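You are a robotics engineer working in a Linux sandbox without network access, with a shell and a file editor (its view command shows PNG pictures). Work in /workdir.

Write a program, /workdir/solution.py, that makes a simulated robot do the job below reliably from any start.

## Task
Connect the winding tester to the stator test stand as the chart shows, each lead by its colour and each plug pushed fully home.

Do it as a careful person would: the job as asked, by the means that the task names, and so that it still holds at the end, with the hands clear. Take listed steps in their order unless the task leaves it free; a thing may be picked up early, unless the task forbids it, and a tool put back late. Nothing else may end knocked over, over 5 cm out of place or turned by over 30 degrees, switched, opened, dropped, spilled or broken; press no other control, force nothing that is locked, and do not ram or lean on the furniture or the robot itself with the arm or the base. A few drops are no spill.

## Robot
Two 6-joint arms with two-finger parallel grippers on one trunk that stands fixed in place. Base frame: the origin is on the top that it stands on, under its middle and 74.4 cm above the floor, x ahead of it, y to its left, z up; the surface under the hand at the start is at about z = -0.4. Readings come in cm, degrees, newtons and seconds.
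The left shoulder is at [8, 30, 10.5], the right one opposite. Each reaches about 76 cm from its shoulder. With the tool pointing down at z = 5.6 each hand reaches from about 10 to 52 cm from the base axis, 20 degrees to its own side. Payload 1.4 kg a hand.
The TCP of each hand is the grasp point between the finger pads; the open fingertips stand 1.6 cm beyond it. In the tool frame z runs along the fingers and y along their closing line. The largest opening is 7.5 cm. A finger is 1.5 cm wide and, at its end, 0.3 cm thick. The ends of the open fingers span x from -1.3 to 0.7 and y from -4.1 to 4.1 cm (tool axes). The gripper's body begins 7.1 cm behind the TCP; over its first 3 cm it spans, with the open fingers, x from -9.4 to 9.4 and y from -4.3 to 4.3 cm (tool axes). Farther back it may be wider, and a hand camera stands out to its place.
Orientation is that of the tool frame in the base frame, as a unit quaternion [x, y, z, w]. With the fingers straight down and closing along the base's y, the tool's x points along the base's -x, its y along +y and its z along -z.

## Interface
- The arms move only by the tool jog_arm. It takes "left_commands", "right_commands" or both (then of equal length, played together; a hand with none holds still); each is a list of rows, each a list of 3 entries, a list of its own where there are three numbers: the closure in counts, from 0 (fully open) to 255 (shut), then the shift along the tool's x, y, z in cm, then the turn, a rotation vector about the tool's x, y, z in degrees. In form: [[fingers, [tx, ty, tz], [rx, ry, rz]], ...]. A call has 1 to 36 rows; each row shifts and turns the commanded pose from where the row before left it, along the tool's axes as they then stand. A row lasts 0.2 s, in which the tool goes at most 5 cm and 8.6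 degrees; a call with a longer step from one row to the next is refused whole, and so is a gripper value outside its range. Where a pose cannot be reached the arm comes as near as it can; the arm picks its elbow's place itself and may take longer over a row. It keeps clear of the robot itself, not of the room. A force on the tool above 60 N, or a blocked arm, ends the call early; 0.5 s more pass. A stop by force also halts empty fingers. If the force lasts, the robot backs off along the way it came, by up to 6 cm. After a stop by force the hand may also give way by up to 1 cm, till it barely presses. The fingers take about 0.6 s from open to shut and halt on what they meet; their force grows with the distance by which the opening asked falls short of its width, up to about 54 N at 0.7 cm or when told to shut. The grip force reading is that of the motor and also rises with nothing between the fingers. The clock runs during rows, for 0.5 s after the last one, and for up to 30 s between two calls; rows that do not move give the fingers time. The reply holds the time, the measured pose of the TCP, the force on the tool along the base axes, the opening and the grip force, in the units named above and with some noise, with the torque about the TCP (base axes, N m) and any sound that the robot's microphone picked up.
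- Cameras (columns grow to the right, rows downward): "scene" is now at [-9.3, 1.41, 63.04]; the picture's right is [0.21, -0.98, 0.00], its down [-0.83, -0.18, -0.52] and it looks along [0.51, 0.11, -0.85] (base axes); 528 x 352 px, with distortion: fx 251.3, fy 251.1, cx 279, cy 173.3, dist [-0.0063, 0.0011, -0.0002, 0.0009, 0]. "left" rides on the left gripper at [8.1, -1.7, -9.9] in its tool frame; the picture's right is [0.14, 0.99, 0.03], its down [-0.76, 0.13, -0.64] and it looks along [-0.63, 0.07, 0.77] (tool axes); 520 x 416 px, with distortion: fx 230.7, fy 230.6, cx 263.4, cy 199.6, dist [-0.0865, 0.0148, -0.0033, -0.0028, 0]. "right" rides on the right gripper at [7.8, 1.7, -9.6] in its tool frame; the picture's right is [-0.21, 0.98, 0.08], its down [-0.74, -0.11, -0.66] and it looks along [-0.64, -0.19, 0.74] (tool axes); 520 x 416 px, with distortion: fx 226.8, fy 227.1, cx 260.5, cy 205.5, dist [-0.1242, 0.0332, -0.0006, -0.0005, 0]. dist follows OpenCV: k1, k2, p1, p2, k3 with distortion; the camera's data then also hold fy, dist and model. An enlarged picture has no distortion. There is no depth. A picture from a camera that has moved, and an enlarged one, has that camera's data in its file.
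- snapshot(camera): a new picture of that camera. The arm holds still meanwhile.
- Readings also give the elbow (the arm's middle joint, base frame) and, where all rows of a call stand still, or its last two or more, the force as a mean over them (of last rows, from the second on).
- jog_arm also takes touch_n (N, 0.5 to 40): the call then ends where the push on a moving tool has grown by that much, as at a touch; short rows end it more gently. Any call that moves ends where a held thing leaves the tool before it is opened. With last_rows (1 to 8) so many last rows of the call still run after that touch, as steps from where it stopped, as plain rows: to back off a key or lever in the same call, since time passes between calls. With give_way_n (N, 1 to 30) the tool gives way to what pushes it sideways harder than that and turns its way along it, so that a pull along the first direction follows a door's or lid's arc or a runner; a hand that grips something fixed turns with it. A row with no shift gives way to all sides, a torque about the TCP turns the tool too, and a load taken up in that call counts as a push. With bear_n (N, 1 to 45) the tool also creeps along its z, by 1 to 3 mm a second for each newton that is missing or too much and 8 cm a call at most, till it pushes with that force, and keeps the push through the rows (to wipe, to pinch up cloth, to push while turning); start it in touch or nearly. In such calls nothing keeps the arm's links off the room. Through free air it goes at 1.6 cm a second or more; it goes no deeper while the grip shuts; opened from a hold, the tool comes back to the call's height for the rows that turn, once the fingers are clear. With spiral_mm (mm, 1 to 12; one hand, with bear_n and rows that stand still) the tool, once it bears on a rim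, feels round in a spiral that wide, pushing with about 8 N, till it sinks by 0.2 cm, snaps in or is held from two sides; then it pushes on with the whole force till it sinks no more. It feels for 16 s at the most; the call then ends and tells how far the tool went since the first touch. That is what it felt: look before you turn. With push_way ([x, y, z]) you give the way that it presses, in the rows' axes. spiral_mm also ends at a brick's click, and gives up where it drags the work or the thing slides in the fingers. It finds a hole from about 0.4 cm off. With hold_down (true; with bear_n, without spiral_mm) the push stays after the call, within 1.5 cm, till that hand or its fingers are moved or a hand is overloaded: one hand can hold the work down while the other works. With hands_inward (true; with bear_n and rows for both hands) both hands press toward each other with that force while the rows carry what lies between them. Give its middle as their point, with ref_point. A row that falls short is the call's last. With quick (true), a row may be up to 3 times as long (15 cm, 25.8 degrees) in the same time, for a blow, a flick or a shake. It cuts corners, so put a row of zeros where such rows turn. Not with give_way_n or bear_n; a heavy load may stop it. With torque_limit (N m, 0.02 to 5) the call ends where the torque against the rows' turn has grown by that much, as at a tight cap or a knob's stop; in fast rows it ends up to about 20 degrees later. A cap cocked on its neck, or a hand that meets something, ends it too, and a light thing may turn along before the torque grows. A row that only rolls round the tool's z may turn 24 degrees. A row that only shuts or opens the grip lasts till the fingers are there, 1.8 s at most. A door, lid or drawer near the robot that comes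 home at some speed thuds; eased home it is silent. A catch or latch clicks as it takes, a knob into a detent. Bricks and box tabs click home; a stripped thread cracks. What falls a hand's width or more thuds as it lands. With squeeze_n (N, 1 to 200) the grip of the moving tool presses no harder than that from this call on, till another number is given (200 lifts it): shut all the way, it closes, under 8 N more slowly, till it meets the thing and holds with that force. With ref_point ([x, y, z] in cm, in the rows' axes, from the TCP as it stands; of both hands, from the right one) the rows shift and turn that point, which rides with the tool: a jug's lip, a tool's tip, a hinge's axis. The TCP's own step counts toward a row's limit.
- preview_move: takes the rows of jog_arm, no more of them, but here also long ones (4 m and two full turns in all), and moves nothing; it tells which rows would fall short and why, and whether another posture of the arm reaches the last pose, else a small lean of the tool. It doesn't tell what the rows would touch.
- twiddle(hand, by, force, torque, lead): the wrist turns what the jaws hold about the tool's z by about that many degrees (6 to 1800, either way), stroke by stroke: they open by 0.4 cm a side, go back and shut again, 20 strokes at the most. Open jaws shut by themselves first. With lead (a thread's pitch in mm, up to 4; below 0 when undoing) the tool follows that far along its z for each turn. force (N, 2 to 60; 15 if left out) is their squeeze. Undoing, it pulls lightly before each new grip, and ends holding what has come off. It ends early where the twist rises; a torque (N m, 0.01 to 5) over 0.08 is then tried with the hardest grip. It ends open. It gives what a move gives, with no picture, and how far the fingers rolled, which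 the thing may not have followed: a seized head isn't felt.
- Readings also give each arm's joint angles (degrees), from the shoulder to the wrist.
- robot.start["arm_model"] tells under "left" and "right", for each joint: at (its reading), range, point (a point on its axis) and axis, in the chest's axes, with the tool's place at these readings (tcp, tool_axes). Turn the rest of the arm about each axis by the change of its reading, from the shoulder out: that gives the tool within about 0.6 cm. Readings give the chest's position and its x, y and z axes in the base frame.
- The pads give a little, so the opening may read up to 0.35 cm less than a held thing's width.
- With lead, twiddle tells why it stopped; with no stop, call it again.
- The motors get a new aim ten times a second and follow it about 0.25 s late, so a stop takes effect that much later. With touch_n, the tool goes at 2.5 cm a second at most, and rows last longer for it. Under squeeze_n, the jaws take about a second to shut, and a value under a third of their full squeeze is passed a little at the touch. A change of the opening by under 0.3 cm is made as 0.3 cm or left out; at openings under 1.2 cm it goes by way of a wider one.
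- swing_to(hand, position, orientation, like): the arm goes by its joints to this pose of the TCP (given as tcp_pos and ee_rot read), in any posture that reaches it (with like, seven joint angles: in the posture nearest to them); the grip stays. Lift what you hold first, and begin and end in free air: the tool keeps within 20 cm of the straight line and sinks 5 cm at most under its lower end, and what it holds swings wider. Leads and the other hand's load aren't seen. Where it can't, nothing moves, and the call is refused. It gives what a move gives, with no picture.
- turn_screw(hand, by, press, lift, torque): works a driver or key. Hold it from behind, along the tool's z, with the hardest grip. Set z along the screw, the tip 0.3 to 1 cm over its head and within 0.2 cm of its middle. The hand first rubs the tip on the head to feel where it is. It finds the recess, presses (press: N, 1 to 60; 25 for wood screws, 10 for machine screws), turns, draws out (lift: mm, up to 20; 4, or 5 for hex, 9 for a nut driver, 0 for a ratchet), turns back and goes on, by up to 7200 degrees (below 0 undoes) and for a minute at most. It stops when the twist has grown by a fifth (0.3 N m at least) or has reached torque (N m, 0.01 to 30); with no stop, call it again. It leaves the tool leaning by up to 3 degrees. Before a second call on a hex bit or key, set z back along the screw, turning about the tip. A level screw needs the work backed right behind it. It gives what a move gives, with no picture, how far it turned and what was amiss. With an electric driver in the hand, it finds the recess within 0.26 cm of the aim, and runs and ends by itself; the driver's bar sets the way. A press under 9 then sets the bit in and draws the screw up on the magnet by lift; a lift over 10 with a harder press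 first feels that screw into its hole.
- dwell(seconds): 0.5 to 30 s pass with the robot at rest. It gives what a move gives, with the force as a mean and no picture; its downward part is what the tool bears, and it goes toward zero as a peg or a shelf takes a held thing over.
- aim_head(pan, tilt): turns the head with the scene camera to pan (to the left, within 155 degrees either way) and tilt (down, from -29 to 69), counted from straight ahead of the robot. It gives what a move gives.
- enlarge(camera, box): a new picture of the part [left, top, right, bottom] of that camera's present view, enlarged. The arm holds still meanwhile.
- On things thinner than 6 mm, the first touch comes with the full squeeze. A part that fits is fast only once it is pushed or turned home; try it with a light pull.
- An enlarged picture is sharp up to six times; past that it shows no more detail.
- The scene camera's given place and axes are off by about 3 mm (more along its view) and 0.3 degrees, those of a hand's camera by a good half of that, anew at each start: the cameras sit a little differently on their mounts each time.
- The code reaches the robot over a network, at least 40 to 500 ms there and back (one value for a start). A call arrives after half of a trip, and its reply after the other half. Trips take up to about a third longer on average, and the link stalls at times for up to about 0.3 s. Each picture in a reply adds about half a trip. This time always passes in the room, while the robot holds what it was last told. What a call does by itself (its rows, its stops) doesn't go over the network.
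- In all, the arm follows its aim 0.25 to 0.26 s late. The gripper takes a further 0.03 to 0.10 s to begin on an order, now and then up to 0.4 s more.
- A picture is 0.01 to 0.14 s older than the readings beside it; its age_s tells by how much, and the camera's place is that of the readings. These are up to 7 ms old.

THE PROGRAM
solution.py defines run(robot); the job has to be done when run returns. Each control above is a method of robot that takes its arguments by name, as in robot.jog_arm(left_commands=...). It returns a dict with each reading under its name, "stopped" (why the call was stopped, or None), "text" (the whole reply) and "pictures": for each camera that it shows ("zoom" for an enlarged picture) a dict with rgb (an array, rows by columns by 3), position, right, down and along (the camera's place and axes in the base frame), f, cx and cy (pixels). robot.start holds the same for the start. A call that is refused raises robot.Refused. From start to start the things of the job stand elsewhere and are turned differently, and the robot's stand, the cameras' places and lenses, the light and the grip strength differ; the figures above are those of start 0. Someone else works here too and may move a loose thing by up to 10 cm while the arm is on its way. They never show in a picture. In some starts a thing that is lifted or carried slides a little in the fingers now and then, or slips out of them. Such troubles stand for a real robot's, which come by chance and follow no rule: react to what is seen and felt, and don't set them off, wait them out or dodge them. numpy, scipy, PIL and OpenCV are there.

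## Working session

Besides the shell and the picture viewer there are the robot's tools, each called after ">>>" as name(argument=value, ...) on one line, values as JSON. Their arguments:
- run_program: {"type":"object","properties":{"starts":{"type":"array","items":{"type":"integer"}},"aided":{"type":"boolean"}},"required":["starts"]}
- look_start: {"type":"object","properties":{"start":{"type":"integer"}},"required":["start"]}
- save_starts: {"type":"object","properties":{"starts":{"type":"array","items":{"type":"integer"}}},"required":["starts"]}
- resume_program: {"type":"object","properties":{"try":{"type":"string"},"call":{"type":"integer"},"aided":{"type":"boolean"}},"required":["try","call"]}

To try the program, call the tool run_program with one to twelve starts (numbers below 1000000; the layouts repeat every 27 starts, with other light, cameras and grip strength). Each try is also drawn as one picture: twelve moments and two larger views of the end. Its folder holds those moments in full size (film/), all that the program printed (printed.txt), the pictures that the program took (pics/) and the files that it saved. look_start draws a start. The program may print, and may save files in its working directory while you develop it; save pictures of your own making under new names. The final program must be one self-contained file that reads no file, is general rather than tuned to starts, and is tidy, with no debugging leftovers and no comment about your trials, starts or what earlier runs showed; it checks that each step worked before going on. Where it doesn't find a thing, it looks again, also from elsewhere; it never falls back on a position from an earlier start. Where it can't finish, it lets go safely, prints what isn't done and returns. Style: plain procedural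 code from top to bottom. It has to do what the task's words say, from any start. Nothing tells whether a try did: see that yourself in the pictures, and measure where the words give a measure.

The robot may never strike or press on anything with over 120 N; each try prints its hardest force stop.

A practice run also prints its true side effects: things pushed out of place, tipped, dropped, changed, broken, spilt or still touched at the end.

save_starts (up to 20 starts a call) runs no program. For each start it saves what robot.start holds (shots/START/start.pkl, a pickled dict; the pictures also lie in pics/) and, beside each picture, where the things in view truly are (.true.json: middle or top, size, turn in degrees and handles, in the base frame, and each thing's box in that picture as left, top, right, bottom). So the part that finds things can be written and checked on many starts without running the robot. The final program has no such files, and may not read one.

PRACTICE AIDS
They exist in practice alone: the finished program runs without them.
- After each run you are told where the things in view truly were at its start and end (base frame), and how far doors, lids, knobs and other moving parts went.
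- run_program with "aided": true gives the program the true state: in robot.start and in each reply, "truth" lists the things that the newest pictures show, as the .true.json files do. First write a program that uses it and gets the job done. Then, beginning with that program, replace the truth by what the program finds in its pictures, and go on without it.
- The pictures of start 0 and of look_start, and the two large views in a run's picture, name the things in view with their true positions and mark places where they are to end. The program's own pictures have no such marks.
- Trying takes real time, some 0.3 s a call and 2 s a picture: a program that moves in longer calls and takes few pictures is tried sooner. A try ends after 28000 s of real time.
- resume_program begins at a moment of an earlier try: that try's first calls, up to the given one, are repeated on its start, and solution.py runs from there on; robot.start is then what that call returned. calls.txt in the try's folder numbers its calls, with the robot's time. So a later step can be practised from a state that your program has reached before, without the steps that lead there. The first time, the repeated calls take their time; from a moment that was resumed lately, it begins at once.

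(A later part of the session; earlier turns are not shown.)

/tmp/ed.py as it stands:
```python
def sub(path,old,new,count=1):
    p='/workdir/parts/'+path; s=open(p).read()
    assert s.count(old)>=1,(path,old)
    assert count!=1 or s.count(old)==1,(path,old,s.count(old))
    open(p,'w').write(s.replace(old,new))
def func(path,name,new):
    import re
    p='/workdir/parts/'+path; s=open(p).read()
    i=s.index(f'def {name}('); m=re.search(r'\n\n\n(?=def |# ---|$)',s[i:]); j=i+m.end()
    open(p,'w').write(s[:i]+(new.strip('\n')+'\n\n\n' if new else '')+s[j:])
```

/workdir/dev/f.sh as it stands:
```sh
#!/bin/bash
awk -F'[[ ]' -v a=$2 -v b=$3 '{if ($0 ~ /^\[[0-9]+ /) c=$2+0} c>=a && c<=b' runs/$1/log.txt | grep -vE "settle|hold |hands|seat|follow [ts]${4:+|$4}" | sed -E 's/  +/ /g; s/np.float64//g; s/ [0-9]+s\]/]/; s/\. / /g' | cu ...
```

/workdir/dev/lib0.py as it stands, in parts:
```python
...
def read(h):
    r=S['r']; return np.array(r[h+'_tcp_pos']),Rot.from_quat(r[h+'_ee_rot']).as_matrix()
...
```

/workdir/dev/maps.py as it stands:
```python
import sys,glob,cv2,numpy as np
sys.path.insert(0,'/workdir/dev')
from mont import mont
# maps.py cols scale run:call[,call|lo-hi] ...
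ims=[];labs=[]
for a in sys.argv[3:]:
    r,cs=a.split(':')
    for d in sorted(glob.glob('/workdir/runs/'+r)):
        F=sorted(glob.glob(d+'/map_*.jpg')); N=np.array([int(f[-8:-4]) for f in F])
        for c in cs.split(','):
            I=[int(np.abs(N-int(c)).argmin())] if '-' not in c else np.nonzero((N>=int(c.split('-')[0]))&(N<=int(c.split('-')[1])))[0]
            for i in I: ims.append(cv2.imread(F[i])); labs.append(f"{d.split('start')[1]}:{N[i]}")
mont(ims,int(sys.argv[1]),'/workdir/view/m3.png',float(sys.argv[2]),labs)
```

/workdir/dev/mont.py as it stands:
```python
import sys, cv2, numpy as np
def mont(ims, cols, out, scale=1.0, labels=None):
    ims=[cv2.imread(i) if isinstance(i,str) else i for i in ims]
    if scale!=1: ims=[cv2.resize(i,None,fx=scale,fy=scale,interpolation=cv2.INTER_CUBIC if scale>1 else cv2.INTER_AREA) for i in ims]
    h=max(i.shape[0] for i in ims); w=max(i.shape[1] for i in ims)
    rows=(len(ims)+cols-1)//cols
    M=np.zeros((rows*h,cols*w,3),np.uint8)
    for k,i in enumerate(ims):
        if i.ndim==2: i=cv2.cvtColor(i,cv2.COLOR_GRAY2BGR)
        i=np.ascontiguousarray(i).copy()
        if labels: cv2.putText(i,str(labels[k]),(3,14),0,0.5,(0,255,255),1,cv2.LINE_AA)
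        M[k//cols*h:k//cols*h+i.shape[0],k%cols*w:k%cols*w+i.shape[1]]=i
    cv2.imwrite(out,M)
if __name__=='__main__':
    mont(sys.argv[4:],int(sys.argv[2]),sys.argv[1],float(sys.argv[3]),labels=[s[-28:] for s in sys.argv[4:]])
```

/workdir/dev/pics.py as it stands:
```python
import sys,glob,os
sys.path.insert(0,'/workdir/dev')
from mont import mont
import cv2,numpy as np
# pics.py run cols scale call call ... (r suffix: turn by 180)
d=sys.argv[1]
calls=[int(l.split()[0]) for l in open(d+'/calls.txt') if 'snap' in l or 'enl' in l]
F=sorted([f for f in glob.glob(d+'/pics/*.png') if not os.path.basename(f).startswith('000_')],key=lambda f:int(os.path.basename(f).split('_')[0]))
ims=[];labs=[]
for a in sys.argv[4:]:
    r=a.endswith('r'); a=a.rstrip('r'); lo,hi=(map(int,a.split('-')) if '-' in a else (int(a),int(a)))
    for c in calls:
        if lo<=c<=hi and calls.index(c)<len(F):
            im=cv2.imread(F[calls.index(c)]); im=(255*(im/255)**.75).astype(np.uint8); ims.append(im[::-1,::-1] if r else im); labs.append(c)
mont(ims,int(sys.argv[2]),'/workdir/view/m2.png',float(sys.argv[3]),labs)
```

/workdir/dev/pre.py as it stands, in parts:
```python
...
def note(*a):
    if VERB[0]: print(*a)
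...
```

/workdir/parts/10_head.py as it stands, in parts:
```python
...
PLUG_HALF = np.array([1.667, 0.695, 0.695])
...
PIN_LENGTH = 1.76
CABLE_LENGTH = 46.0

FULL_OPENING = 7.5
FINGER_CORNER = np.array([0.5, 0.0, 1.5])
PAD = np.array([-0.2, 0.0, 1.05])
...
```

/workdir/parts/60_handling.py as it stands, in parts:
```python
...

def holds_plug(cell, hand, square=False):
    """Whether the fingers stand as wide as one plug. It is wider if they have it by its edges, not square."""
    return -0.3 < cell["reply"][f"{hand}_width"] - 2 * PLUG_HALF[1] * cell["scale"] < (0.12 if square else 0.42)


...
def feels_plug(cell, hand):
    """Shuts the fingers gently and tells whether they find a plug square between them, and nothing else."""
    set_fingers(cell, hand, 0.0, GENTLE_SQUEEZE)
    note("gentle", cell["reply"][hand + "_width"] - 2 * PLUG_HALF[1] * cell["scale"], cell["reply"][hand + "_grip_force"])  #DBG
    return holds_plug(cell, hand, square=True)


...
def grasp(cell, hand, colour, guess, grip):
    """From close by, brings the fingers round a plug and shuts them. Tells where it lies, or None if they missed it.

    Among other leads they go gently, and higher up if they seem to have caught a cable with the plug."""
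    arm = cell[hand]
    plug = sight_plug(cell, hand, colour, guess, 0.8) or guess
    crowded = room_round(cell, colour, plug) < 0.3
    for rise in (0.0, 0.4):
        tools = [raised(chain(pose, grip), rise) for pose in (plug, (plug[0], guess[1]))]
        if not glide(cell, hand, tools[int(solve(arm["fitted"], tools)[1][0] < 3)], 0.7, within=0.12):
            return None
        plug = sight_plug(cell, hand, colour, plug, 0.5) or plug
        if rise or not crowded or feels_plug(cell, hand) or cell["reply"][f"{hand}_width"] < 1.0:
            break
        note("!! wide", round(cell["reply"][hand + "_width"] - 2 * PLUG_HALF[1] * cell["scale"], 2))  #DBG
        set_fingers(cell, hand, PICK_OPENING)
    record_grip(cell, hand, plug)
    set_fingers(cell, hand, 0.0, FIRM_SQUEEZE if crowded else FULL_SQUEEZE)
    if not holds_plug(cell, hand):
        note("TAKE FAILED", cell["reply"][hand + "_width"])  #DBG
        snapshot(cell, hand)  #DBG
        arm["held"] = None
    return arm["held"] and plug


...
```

```bash
cd /workdir && python3 dev/pics.py runs/040_start45 3 0.9 59 64 69 71 101 127 && python3 dev/maps.py 2 0.7 040_start45:52,82,112,138; dev/f.sh 040_start45 50 140 "drive|sight" | head -70
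```

```text
[53] candidate blue [ 41.36 -26.29 0.12] -101.71 1.28 0.88
[54] candidate blue [53.31 21.3 0.12] 31.54 1.25 0.39
[55] candidate blue [45.25 -7.09 0.12] 82.78 0.68 0.28
[56] candidate blue [ 43.04 -20.8 0.12] 88.83 0.68 0.31
[57] candidate blue [ 41.37 -15.78 0.12] 84.93 0.67 0.27
[58] candidate blue [49.58 19.26 0.12] -168.67 0.62 0.26
[58] grip 0.75 left [[ 0 0 -12 0.3]]
[59] == FREE blue left
[59] travel left 0.00 0 10.12 [52.25 22.36 6.88]
[69] rel [-0.02 0.13 0.41] 0.16 [2.1, 0.0, 1.6]
[70] TAKE FAILED 1.82
[73] travel left 0.00 0 15.53 [26 42 25.]
[83] candidate blue [ 41.36 -26.29 0.12] -101.68 1.28 0.87
[84] candidate blue [53.22 21.49 0.12] 33.20 1.27 0.41
[85] candidate blue [45.27 -7.16 0.12] 80.37 0.67 0.26
[86] candidate blue [ 43.04 -20.85 0.12] 88.62 0.67 0.31
[87] candidate blue [ 41.38 -15.71 0.12] 84.30 0.67 0.27
[88] candidate blue [49.53 19.27 0.12] -165.47 0.61 0.25
[88] grip -0.16 left [[ 0 0 -12 0.3]]
[89] == FREE blue left
[89] travel left 0.00 0 11.31 [52.13 22.52 6.88]
[99] rel [0.22 0.05 0.84] 0.63 [-0.1, -0.1, 2.0]
[100] TAKE FAILED 0.00
[103] travel left 0.00 0 15.53 [26 42 25.]
[113] candidate blue [ 41.36 -26.29 0.12] -101.63 1.28 0.87
[114] candidate blue [52.9 21.78 0.12] 31.99 1.28 0.48
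[114] grip -0.04 left [[ 0 28 -24 0.3]]
[115] == FREE blue left
[115] travel left 0.26 0 64.90 [50.74 23.69 6.6 ]
[125] rel [-0.08 0.43 0.63] 27.85 [-2.0, 2.5, 1.0]
[126] TAKE FAILED 1.82
[129] travel left 0.33 0 15.53 [26 42 25.]
```

```bash
cd /workdir && cat parts/30_plugs.py parts/50_looking.py
```

```text
# ---------------------------------------------------------------- the plugs
# A plug's frame lies in the middle of its body: x toward the pin, z up.

def lying_height(cell):
    return cell["table"] + PLUG_HALF[2] * cell["scale"]


def level(pose):
    return pose[0], turn([0, 0, heading(pose[1][:, 0])])


def upright(pose):
    """Like level, but a plug that clearly slopes keeps its slope."""
    slope = -np.degrees(np.arcsin(pose[1][2, 0]))
    return nudge(level(pose), [0, 0, 0, 0, slope * (abs(slope) > 5), 0])


def tints(image):
    """Red over green, blue over green and brightness, all as logarithms."""
    red, green, blue = np.moveaxis(np.log(np.asarray(image, np.float32) + 8), -1, 0)
    return np.stack([red - green, blue - green, np.maximum(red, np.maximum(green, blue))], -1)


def tinged(tint, colour, least):
    """From 0 to 1, how clearly each tint is that colour's, with more than the least share of its strength."""
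    wanted = np.array(TINTS[colour], np.float32)
    share = tint[..., :2] @ wanted / (wanted @ wanted)
    aligned = share * np.linalg.norm(wanted) / (np.linalg.norm(tint[..., :2], axis=-1) + 1e-6)
    return np.clip((share - least) / 0.25, 0, 1) * np.clip((aligned - 0.8) / 0.08, 0, 1)


def likeness(image, colour):
    """From 0 to 1, how much each pixel looks like a lead of that colour."""
    tint = tints(image)
    if colour != "black":
        return tinged(tint, colour, 0.45)
    darker = np.percentile(tint[..., 2], 75) - tint[..., 2]
    return np.clip((darker - 0.45) / 0.3, 0, 1) * np.clip((0.45 - np.linalg.norm(tint[..., :2], axis=-1)) / 0.2, 0, 1)


def plug_stencil(yaw, res):
    """Weights that answer to a plug seen from above: body and tail on, all round it off."""
    x, y = np.mgrid[4.4:-4.41:-1 / res, 4.4:-4.41:-1 / res]
    along, across, _ = np.moveaxis(np.stack([x, y, 0 * x], -1) @ turn([0, 0, yaw]), -1, 0)
    across = np.abs(across)
    parts = [(1.0, (np.abs(along) < 1.4) & (across < 0.55)),
             (-0.7, (np.abs(along) < 1.8) & (np.abs(across - 1.45) < 0.25)),
             (-0.6, (np.abs(along - 2.75) < 0.45) & (across < 0.7)),
             (-0.4, (np.abs(along + 3.1) < 0.5) & (np.abs(across - 1.0) < 0.35)),
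             (0.3, (np.abs(along + 2.9) < 0.7) & (across < 0.17))]
    return sum(weight * part / part.sum() for weight, part in parts).astype(np.float32)


def plug_candidates(shown, height):
    """Likely poses of plugs in a map of one colour, the best first."""
    small = blur(shown, 1.0)[::2, ::2]
    yaws = np.arange(0, 360, 10)
    scores = np.array([cv2.filter2D(small, -1, plug_stencil(yaw, MAP_RES / 2)) for yaw in yaws])
    best = scores.max(0)
    peaks = np.argwhere((best == ndimage.maximum_filter(best, 11)) & (best > 0.55))
    peaks = sorted(map(tuple, peaks), key=lambda peak: -best[peak])
    points = map_points(height)[::2, ::2]
    return [(best[peak], (points[peak], turn([0, 0, yaws[scores[:, peak[0], peak[1]].argmax()]])))
            for peak in peaks]


def plug_cloud(scale):
    """Points on the rounded corners of a plug's body."""
    ways = [way for way in itertools.product((0, 0.3, 0.62, 1), repeat=3) if max(way) == 1]
    corner = PLUG_HALF - PLUG_ROUNDING + PLUG_ROUNDING * unit(ways)
    return scale * np.concatenate([corner * signs for signs in itertools.product((-1, 1), repeat=3)])


def outline(view, pose, cloud):
    """Points of a convex body that lie on its outline in the picture, and the outward normals there."""
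    pixels = project(view, place(pose, cloud))
    hull = cv2.convexHull(pixels.astype(np.float32), returnPoints=False).ravel()
    hull = np.r_[hull, hull[0]]
    sides = np.diff(pixels[hull], axis=0)
    along = np.r_[0, np.cumsum(np.linalg.norm(sides, axis=1))]
    spots = (np.arange(96) + 0.5) / 96 * along[-1]
    points = np.stack([np.interp(spots, along, values) for values in cloud[hull].T], -1)
    return points, unit(sides[np.searchsorted(along, spots) - 1][:, ::-1] * [1, -1])


def fill(view, points):
    """The pixels that the hull of these points covers."""
    mask = np.zeros(view["image"].shape[:2], np.float32)
    return cv2.fillConvexPoly(mask, cv2.convexHull(project(view, points).round().astype(np.int32)), 1.0)


def find_edges(view, shown, pixels, normals, reach, width):
    """Where the colour ends along each normal, and how clearly."""
    steps = np.arange(-reach - width, reach + width, 0.5)
    spots = pixels[:, None] + normals[:, None] * steps[:, None]
    window = np.r_[np.ones(round(2 * width)), 0, -np.ones(round(2 * width))] / round(2 * width)
    drop = ndimage.correlate1d(sample(shown, spots), window, axis=1)
    slope = np.linalg.norm(ndimage.gaussian_filter1d(sample(view["image"], spots), 1.6, axis=1, order=1), axis=-1)
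    score = np.clip(drop, 0, 1) ** 2 * np.sqrt(slope) * np.clip(1.2 - 0.5 * np.abs(steps) / reach, 0, 1)
    best = np.clip((score * (np.abs(steps) <= reach)).argmax(1), 3, len(steps) - 4)
    each = np.arange(len(pixels))
    best += np.argmax([slope[each, best + k] for k in range(-2, 3)], axis=0) - 2
    return steps[best] + 0.5 * peak_offset(*(slope[each, best + k] for k in (-1, 0, 1))), drop[each, best]


def edge_likeness(view, colour, per_cm, rim, pale):
    """Like likeness, for close views.

    With pale, a face also counts that is only faintly tinged against the rim round the plug; without, only a vivid one.
    Black is told from its soft shadow by being darker than what lies next to it."""
    tint = tints(blur(view["image"], max(1.0, 0.02 * per_cm)))
    if colour == "black":
        grey = np.clip((0.5 - np.linalg.norm(tint[..., :2], axis=-1)) / 0.2, 0, 1)
        return 0.5 + 0.5 * np.minimum(np.tanh((blur(tint[..., 2], 0.15 * per_cm) - tint[..., 2]) / 0.08), grey)
    shown = tinged(tint, colour, 0.45)
    lead, ground = tint[shown > 0.5], tint[(rim > 0) & (shown < 0.5)]
    if pale and len(ground):
        return 0.4 * shown + 0.6 * tinged(tint - np.median(ground, axis=0), colour, 0.1)
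    if not pale and len(lead):
        vivid = np.percentile(np.linalg.norm(lead[:, :2], axis=1), 80) / np.linalg.norm(TINTS[colour])
        return tinged(tint, colour, max(0.45, float(vivid) / 2))
    return shown


def fit_plug(cell, view, colour, guess, doubt, search, first_turn=(0, 0, 0), front=np.inf):
    """The plug's pose from its outline, and the share of the outline that fits.

    doubt tells how far the guess may be off along and about its own axes;
    the plug is sought up to search cm from it. The outline counts up to x = front.
    Seen from behind, the long faces mirror the room, so that only the rear face counts."""
    cloud = whole = plug_cloud(cell["scale"])
    if unit(guess[0] - view["pose"][0]) @ guess[1][:, 0] > 0.945:
        cloud = whole[whole[:, 0] < 0]
    per_cm = view["f"][0] / ((guess[0] - view["pose"][0]) @ view["pose"][1][:, 2])
    change = np.r_[0.0, 0.0, 0.0, first_turn]
    body, hull, around = (fill(view, place(nudge(guess, change), points))
                          for points in (cloud, whole, whole + 0.3 * np.sign(whole)))
    if per_cm < 0 or body.sum() < (0.8 * per_cm) ** 2:
        return guess, 0.0
    rim = around - hull
    shown = edge_likeness(view, colour, per_cm, rim, cloud is whole)
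    if colour == "black":
        soft = blur(body, 0.1 * per_cm)
        body, rim = body * (1 - soft), soft * (1 - body)
    left, top, wide, high = cv2.boundingRect(around.astype(np.uint8))
    stencil = (body / body.sum() - 0.7 * rim / max(rim.sum(), 1))[top:top + high, left:left + wide]
    far = round(search * per_cm)
    area = np.pad(shown, far)[top:top + high + 2 * far, left:left + wide + 2 * far]
    away = np.hypot(*np.mgrid[-far:far + 1, -far:far + 1]) / far
    shift = np.array(cv2.minMaxLoc(cv2.matchTemplate(area, stencil, cv2.TM_CCORR) - 0.1 * away ** 2)[3]) - far
    for reach in (None, 0.35, 0.2, 0.12, 0.08):
        points, normals = outline(view, nudge(guess, change), cloud)
        pixels = project(view, place(nudge(guess, change), points))
        if reach is None:
            offsets, clear, noise = normals @ shift, np.ones(len(points)), 0.3
        else:
            offsets, clear = find_edges(view, shown, pixels, normals, max(reach * per_cm, 2), max(0.1 * per_cm, 2))
            noise = max(reach / 4, 0.5 / per_cm)
        weight = np.clip((clear - 0.12) / 0.25, 0, 1) * (points[:, 0] < front)

        def errors(change):
            moved = project(view, place(nudge(guess, change), points)) - pixels
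            return ((moved * normals).sum(1) - offsets) / per_cm / noise

        def misfit(change):
            error = errors(change)
            return np.r_[0.5 * weight * np.sign(error) * np.sqrt(np.log1p(error ** 2)), change / doubt]

        change = least_squares(misfit, change, x_scale=[0.1, 0.1, 0.1, 3, 3, 3], max_nfev=15).x
    keep("fit", view=view, colour=colour, guess=guess, doubt=doubt, search=search, scale=cell["scale"], pose=nudge(guess, change), edges=pixels + normals * offsets[:, None], weight=weight)  #DBG
    return nudge(guess, change), np.mean(weight * (np.abs(errors(change)) < 2))


def fit_pitch(cell, view, pose):
    """Tips a plug that is seen from behind about its rear face, till its top ends where the picture shows."""
    pitches = np.arange(-12, 25, 0.1)
    rear = np.array([(PLUG_ROUNDING - PLUG_HALF[0]) * cell["scale"], 0, 0])
    poses = [chain(nudge(pose, [*rear, 0, -pitch, 0]), (-rear, np.eye(3))) for pitch in pitches]
    edge = np.outer(np.linspace(-0.3, 0.3, 25), [0, 1, 0]) + PLUG_HALF[2] * cell["scale"] * UP
    pixels = project(view, [place(each, edge - rear) for each in poses])
    start = project(view, place(pose, edge + rear))
    beyond = (pixels - start)[:, 0] @ unit(pixels[-1, 0] - pixels[0, 0]) > 0.3 * np.linalg.norm(start[-1] - start[0])
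    slope = np.linalg.norm(np.median(ndimage.gaussian_filter1d(
        np.log(sample(view["image"], pixels) + 20), 2.0, axis=0, order=1), axis=1), axis=1) * beyond
    earlier = np.maximum.accumulate(np.r_[np.zeros(8), slope[:-8]])
    score = slope / (earlier + 0.004) / (1 + (pitches / np.where(pitches < 0, 4, 8)) ** 2)
    best = (score * (slope == ndimage.maximum_filter1d(slope, 9))).argmax()
    note("pitch", pitches[best], score[best], slope[best] * 100)  #DBG
    amend(pose=poses[best] if score[best] > 1.0 else pose)  #DBG
    return poses[best] if score[best] > 1.0 else pose


# ---------------------------------------------------------------- looking

def snapshot(cell, camera):
    view = as_view(cell["robot"].snapshot(camera=camera)["pictures"][camera])
    view["id"] = STAT["pics"]  #DBG
    if camera in HANDS:
        view["pose"] = chain(tool_pose(cell, camera), cell[camera]["mount"])
    cell["lenses"][camera] = view
    return view


def turn_head(cell, pan, tilt):
    cell["robot"].aim_head(pan=pan, tilt=tilt)
    snapshot(cell, "scene")


def close_up(cell, camera, point, span):
    """An enlarged picture that shows span cm from side to side round a point."""
    lens = cell["lenses"][camera]
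    if camera in HANDS:
        lens = {**lens, "pose": chain(tool_pose(cell, camera), cell[camera]["mount"])}
    size = np.array(lens["image"].shape[1::-1])
    depth = max((point - lens["pose"][0]) @ lens["pose"][1][:, 2], 1.0)
    box = np.ceil(size * np.clip(span * lens["f"][0] / depth / size[0], 1 / 6, 0.9))
    corner = np.clip(project(lens, point) - box / 2, 0, size - box).round()
    reply = cell["robot"].enlarge(camera=camera, box=np.r_[corner, corner + box].astype(int).tolist())
    view = as_view(reply["pictures"]["zoom"])
    view["id"] = STAT["pics"]  #DBG
    return {**view, "pose": lens["pose"]}


def scan_bench(cell):
    """Enlarged pictures of the head camera that together show the whole work place."""
    return [close_up(cell, "scene", np.array([x, y, cell["table"]]), 52) for x in (43, 19) for y in (32, 0, -32)]


def survey_devices(cell):
    """Finds both devices in the head camera's pictures. False if one is missing."""
    found = {}
    for pose in 2 * HEAD_POSES:
        turn_head(cell, *pose)
        for kind, device in find_socket_rows(cell, scan_bench(cell)).items():
            if measure_panel(cell, device, close_up(cell, "scene", device["pose"][0] + UP, 31)):
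                found[kind] = device
        if len(found) == len(PANEL_HEIGHT):
            cell.update(devices=found, scale=np.mean([device["scale"] for device in found.values()]))
            return True
    return False


def follow_device(cell, device):
    """Finds a device again, also if it has been moved. Gives a close view in its panel's frame, or None."""
    for shift in sorted(itertools.product((0, -5, 5, -10, 10), repeat=2), key=np.linalg.norm):
        guess = shifted(device["pose"], [*shift, 0])
        view = close_up(cell, "scene", guess[0] + UP, 31)
        cameras = (locate_camera({**device, "pose": nudge(guess, [0, 0, 0, 0, 0, yaw])}, view, 2.0)
                   for yaw in (0, -12, 12, -24, 24))
        camera = next(filter(None, cameras), None)
        if camera:
            sockets = socket_places(device)
            seen = project({**view, "pose": camera}, sockets)

            def misfit(spot):
                return (project(view, place(panel_pose(cell, *spot, device["scale"]), sockets)) - seen).ravel()

            spot = least_squares(misfit, [*guess[0][:2], heading(guess[1][:, 0])]).x
            note("follow", device["kind"], shift, spot, STAT)  #DBG
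            device["pose"] = panel_pose(cell, *spot, device["scale"])
            return {**view, "pose": chain(invert(device["pose"]), view["pose"])}
    note("follow FAILED", device["kind"])  #DBG
    return None


def behind_something(cell, point):
    """Whether the head camera sees a device or the robot on its way to this point."""
    eye = cell["lenses"]["scene"]["pose"][0]
    return room_at(cell, point + np.outer(np.linspace(0, 0.25, 30), eye - point)).min() < -0.2


def map_leads(cell):
    """Maps where each colour shows on the bench, up to a lead's length to either side of the devices."""
    image, seen = table_map(scan_bench(cell), lying_height(cell))
    middle = np.mean([device["pose"][0] for device in cell["devices"].values()], axis=0)
    seen &= np.abs(map_points(0) - middle)[..., 1] < CABLE_LENGTH
    bench, smooth = np.median(image[seen], axis=0) + 1, blur(image, 1.0)
    balanced = smooth * (bench.mean() / bench) ** 0.8
    cell["maps"] = {colour: np.maximum(likeness(smooth, colour), likeness(balanced, colour)) * seen for colour in COLOURS}
    keep_map(image)  #DBG


def lead_patches(cell, colour):
    """Where a lead shows on the map. Small dark patches, and those that hug another lead, are shadows."""
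    if colour != "black":
        return cell["maps"][colour] > 0.5
    beside = ndimage.binary_dilation(np.any([lead_patches(cell, name) for name in TINTS], axis=0), iterations=2)
    dark = cell["maps"]["black"] * ~beside
    patches, _ = ndimage.label(ndimage.binary_opening(dark > 0.5, np.ones((2, 2))))
    return (patches > 0) & (np.bincount(patches.ravel(), (dark > 0.8).ravel())[patches] > 1.5 * MAP_RES ** 2)


def room_on_bench(cell, colour):
    """A map of how far it is to the nearest lead of another colour."""
    own = ndimage.binary_dilation(lead_patches(cell, colour), iterations=2)
    others = np.any([lead_patches(cell, name) for name in COLOURS if name != colour], axis=0)
    return ndimage.distance_transform_edt(own | ~others).astype(np.float32) / MAP_RES


def likely_plugs(cell, colour):
    return [(score, pose) for score, pose in plug_candidates(cell["maps"][colour], lying_height(cell))
            if not behind_something(cell, pose[0])]


def loose_plugs(cell, colour, count, least=1.3):
    """Poses of up to count plugs of a colour that lie on the bench and show with more than the least merit."""
    found = []
    for score, guess in likely_plugs(cell, colour)[:6]:
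        if sum(merit > 1.7 for merit, _ in found) == count:
            break
        view = close_up(cell, "scene", guess[0], 20)
        pose, quality = fit_plug(cell, view, colour, guess, [0.5, 0.5, 0.02, 3, 3, 10], 0.6)
        note("candidate", colour, pose[0], heading(pose[1][:, 0]), score, quality)  #DBG
        found.append((score + quality, level(pose)))
    return [pose for merit, pose in sorted(found, key=lambda each: -each[0])[:count] if merit > least]


def seek_plugs(cell, colour, count):
    """Like loose_plugs, but turns the head and looks again till a plug shows."""
    plugs = loose_plugs(cell, colour, count)
    if plugs:
        return plugs
    for pose in HEAD_POSES[::-1]:
        note("!! seek", colour)  #DBG
        turn_head(cell, *pose)
        map_leads(cell)
        plugs = loose_plugs(cell, colour, count)
        if plugs:
            turn_head(cell, *HEAD_POSES[0])
            break
    return plugs


def sight_panel(cell, hand, device):
    """The panel's pose as this hand's camera sees it, or None."""
    view = snapshot(cell, hand)
    camera = locate_camera(device, view, 1.0)
    if not camera: note("NO PANEL", STAT)  #DBG
    return camera and chain(view["pose"], invert(camera))


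def calibrate(cell, hand):
    """Shows the panels to the hand's camera from several sides, to learn where the hand truly is."""
    arm = cell[hand]
    arm["opening"] = FULL_OPENING
    far, near = sorted(cell["devices"].values(), key=lambda device: SIDE[hand] * device["pose"][0][1])
    for device, back, aside, up, yaw, tilt in ((near, 11, 0, 9, 0, 20), (near, 10, 6, 5, -25, 25), (near, 7, 0, 4, 0, 38),
                                               (near, 10, -6, 5, 25, 25), (far, 9, 5, 6, -25, 38)):
        pose = np.array([-back, SIDE[hand] * aside, up]), hand_axes(SIDE[hand] * yaw, tilt)
        if travel(cell, hand, chain(device["pose"], pose)):
            camera = locate_camera(device, snapshot(cell, hand), 1.5 if arm["sightings"] else 5.0)
            note("sighting", hand, camera is not None, STAT)  #DBG
            if camera:
                add_sighting(cell, hand, chain(device["pose"], camera))
    return len(arm["sightings"]) > 1
```

View /workdir/view/m2.png

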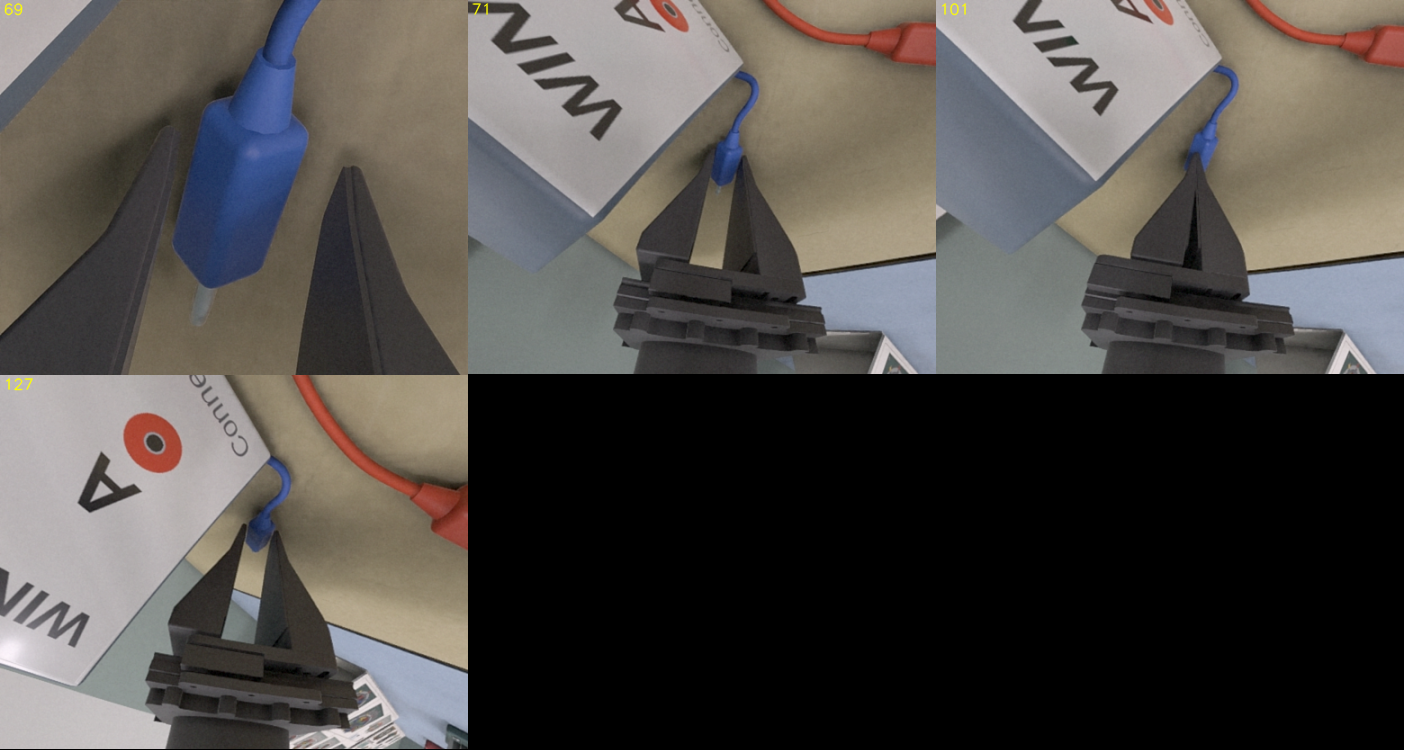

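View /workdir/view/m3.png

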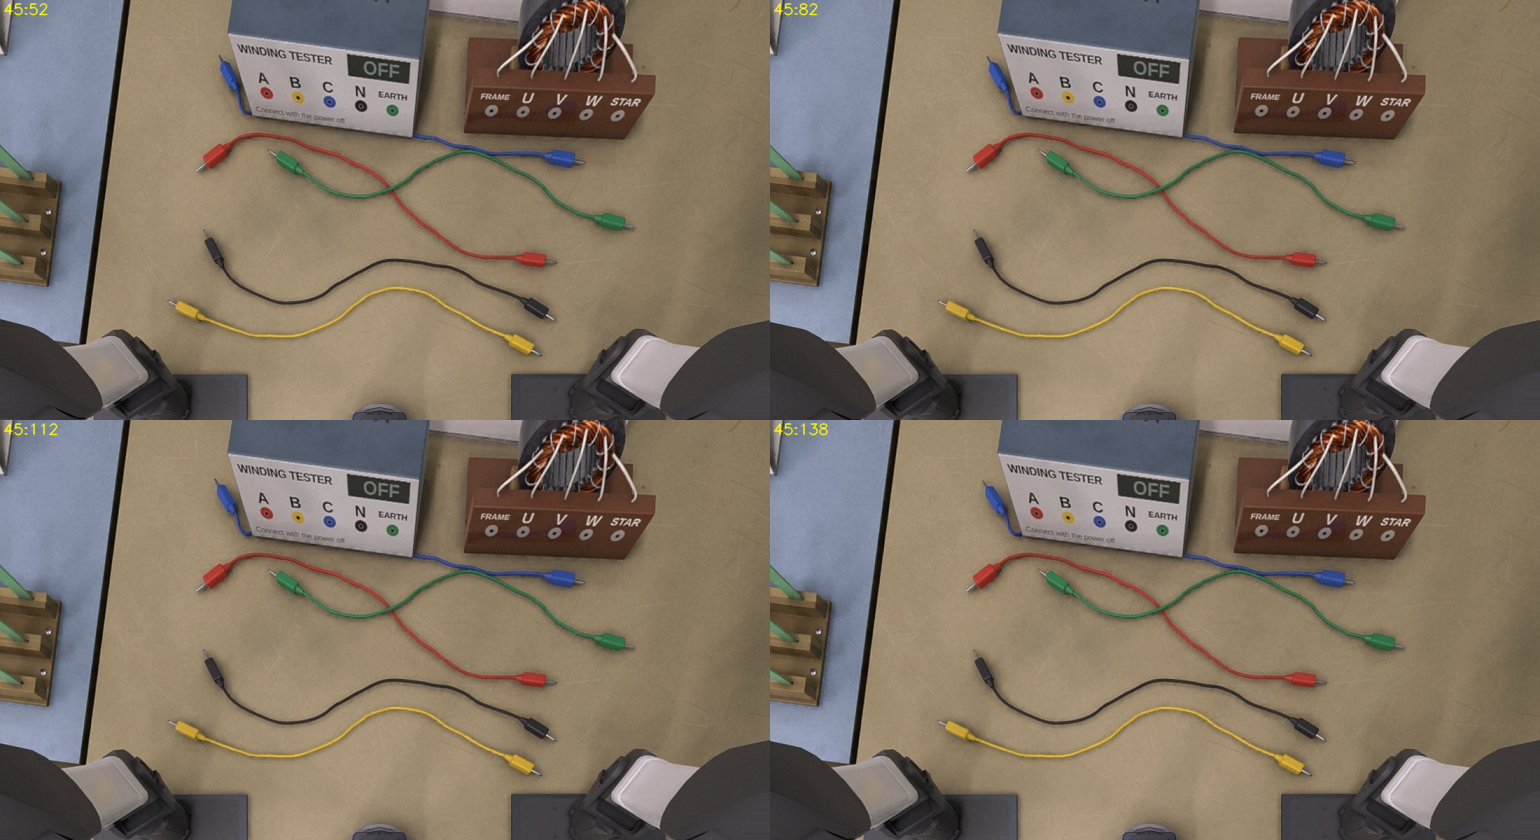

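```bash
cd /workdir && cat > /tmp/e41.py <<'EOF'
exec(open('/workdir/dev/ed.py').read())
func('60_handling.py','holds_plug','''def holds_plug(cell, hand, wider=BY_EDGES):
    """Whether the fingers stand as wide as one plug, or at most so much wider."""
    return -0.3 < cell["reply"][f"{hand}_width"] - 2 * PLUG_HALF[1] * cell["scale"] < wider
''')
sub('60_handling.py','    return holds_plug(cell, hand, square=True)','    return holds_plug(cell, hand, SQUARELY)')
sub('60_handling.py','''    if not holds_plug(cell, hand):
        note("TAKE FAILED"''','''    if not holds_plug(cell, hand, WITH_CABLE if crowded else BY_EDGES):
        note("TAKE FAILED"''')
sub('70_plugging.py','holds_plug(cell, hand, square=True)','holds_plug(cell, hand, SQUARELY)')
sub('90_job.py','holds_plug(cell, hand, square=True)','holds_plug(cell, hand, SQUARELY)')
sub('10_head.py','CABLE_LENGTH = 46.0\n','''CABLE_LENGTH = 46.0
# How much wider than a plug the fingers stand if they hold it so.
SQUARELY, WITH_CABLE, BY_EDGES = 0.12, 0.42, 0.6
''')
EOF
cat dev/ed.py; python3 /tmp/e41.py && grep -n "holds_plug" parts/*.py && python3 dev/build.py
```

```text
def sub(path,old,new,count=1):
    p='/workdir/parts/'+path; s=open(p).read()
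    assert s.count(old)>=1,(path,old)
    assert count!=1 or s.count(old)==1,(path,old,s.count(old))
    open(p,'w').write(s.replace(old,new))
def func(path,name,new):
    import re
    p='/workdir/parts/'+path; s=open(p).read()
    i=s.index(f'def {name}('); m=re.search(r'\n\n\n(?=def |# ---|$)',s[i:]); j=i+m.end()
    open(p,'w').write(s[:i]+(new.strip('\n')+'\n\n\n' if new else '')+s[j:])
parts/60_handling.py:136:def holds_plug(cell, hand, wider=BY_EDGES):
parts/60_handling.py:153:    return holds_plug(cell, hand, SQUARELY)
parts/60_handling.py:180:    if not holds_plug(cell, hand, WITH_CABLE if crowded else BY_EDGES):
parts/60_handling.py:219:    return risen and set_fingers(cell, hand, 0.0) and holds_plug(cell, hand)
parts/60_handling.py:226:            and holds_plug(cell, hand))
parts/70_plugging.py:44:    if quality < 0.15 or not holds_plug(cell, hand, SQUARELY):
parts/90_job.py:84:        square = holds_plug(cell, hand, SQUARELY)
parts/90_job.py:93:            if cell[hand]["held"] and holds_plug(cell, hand):
[] 2151 lines
```

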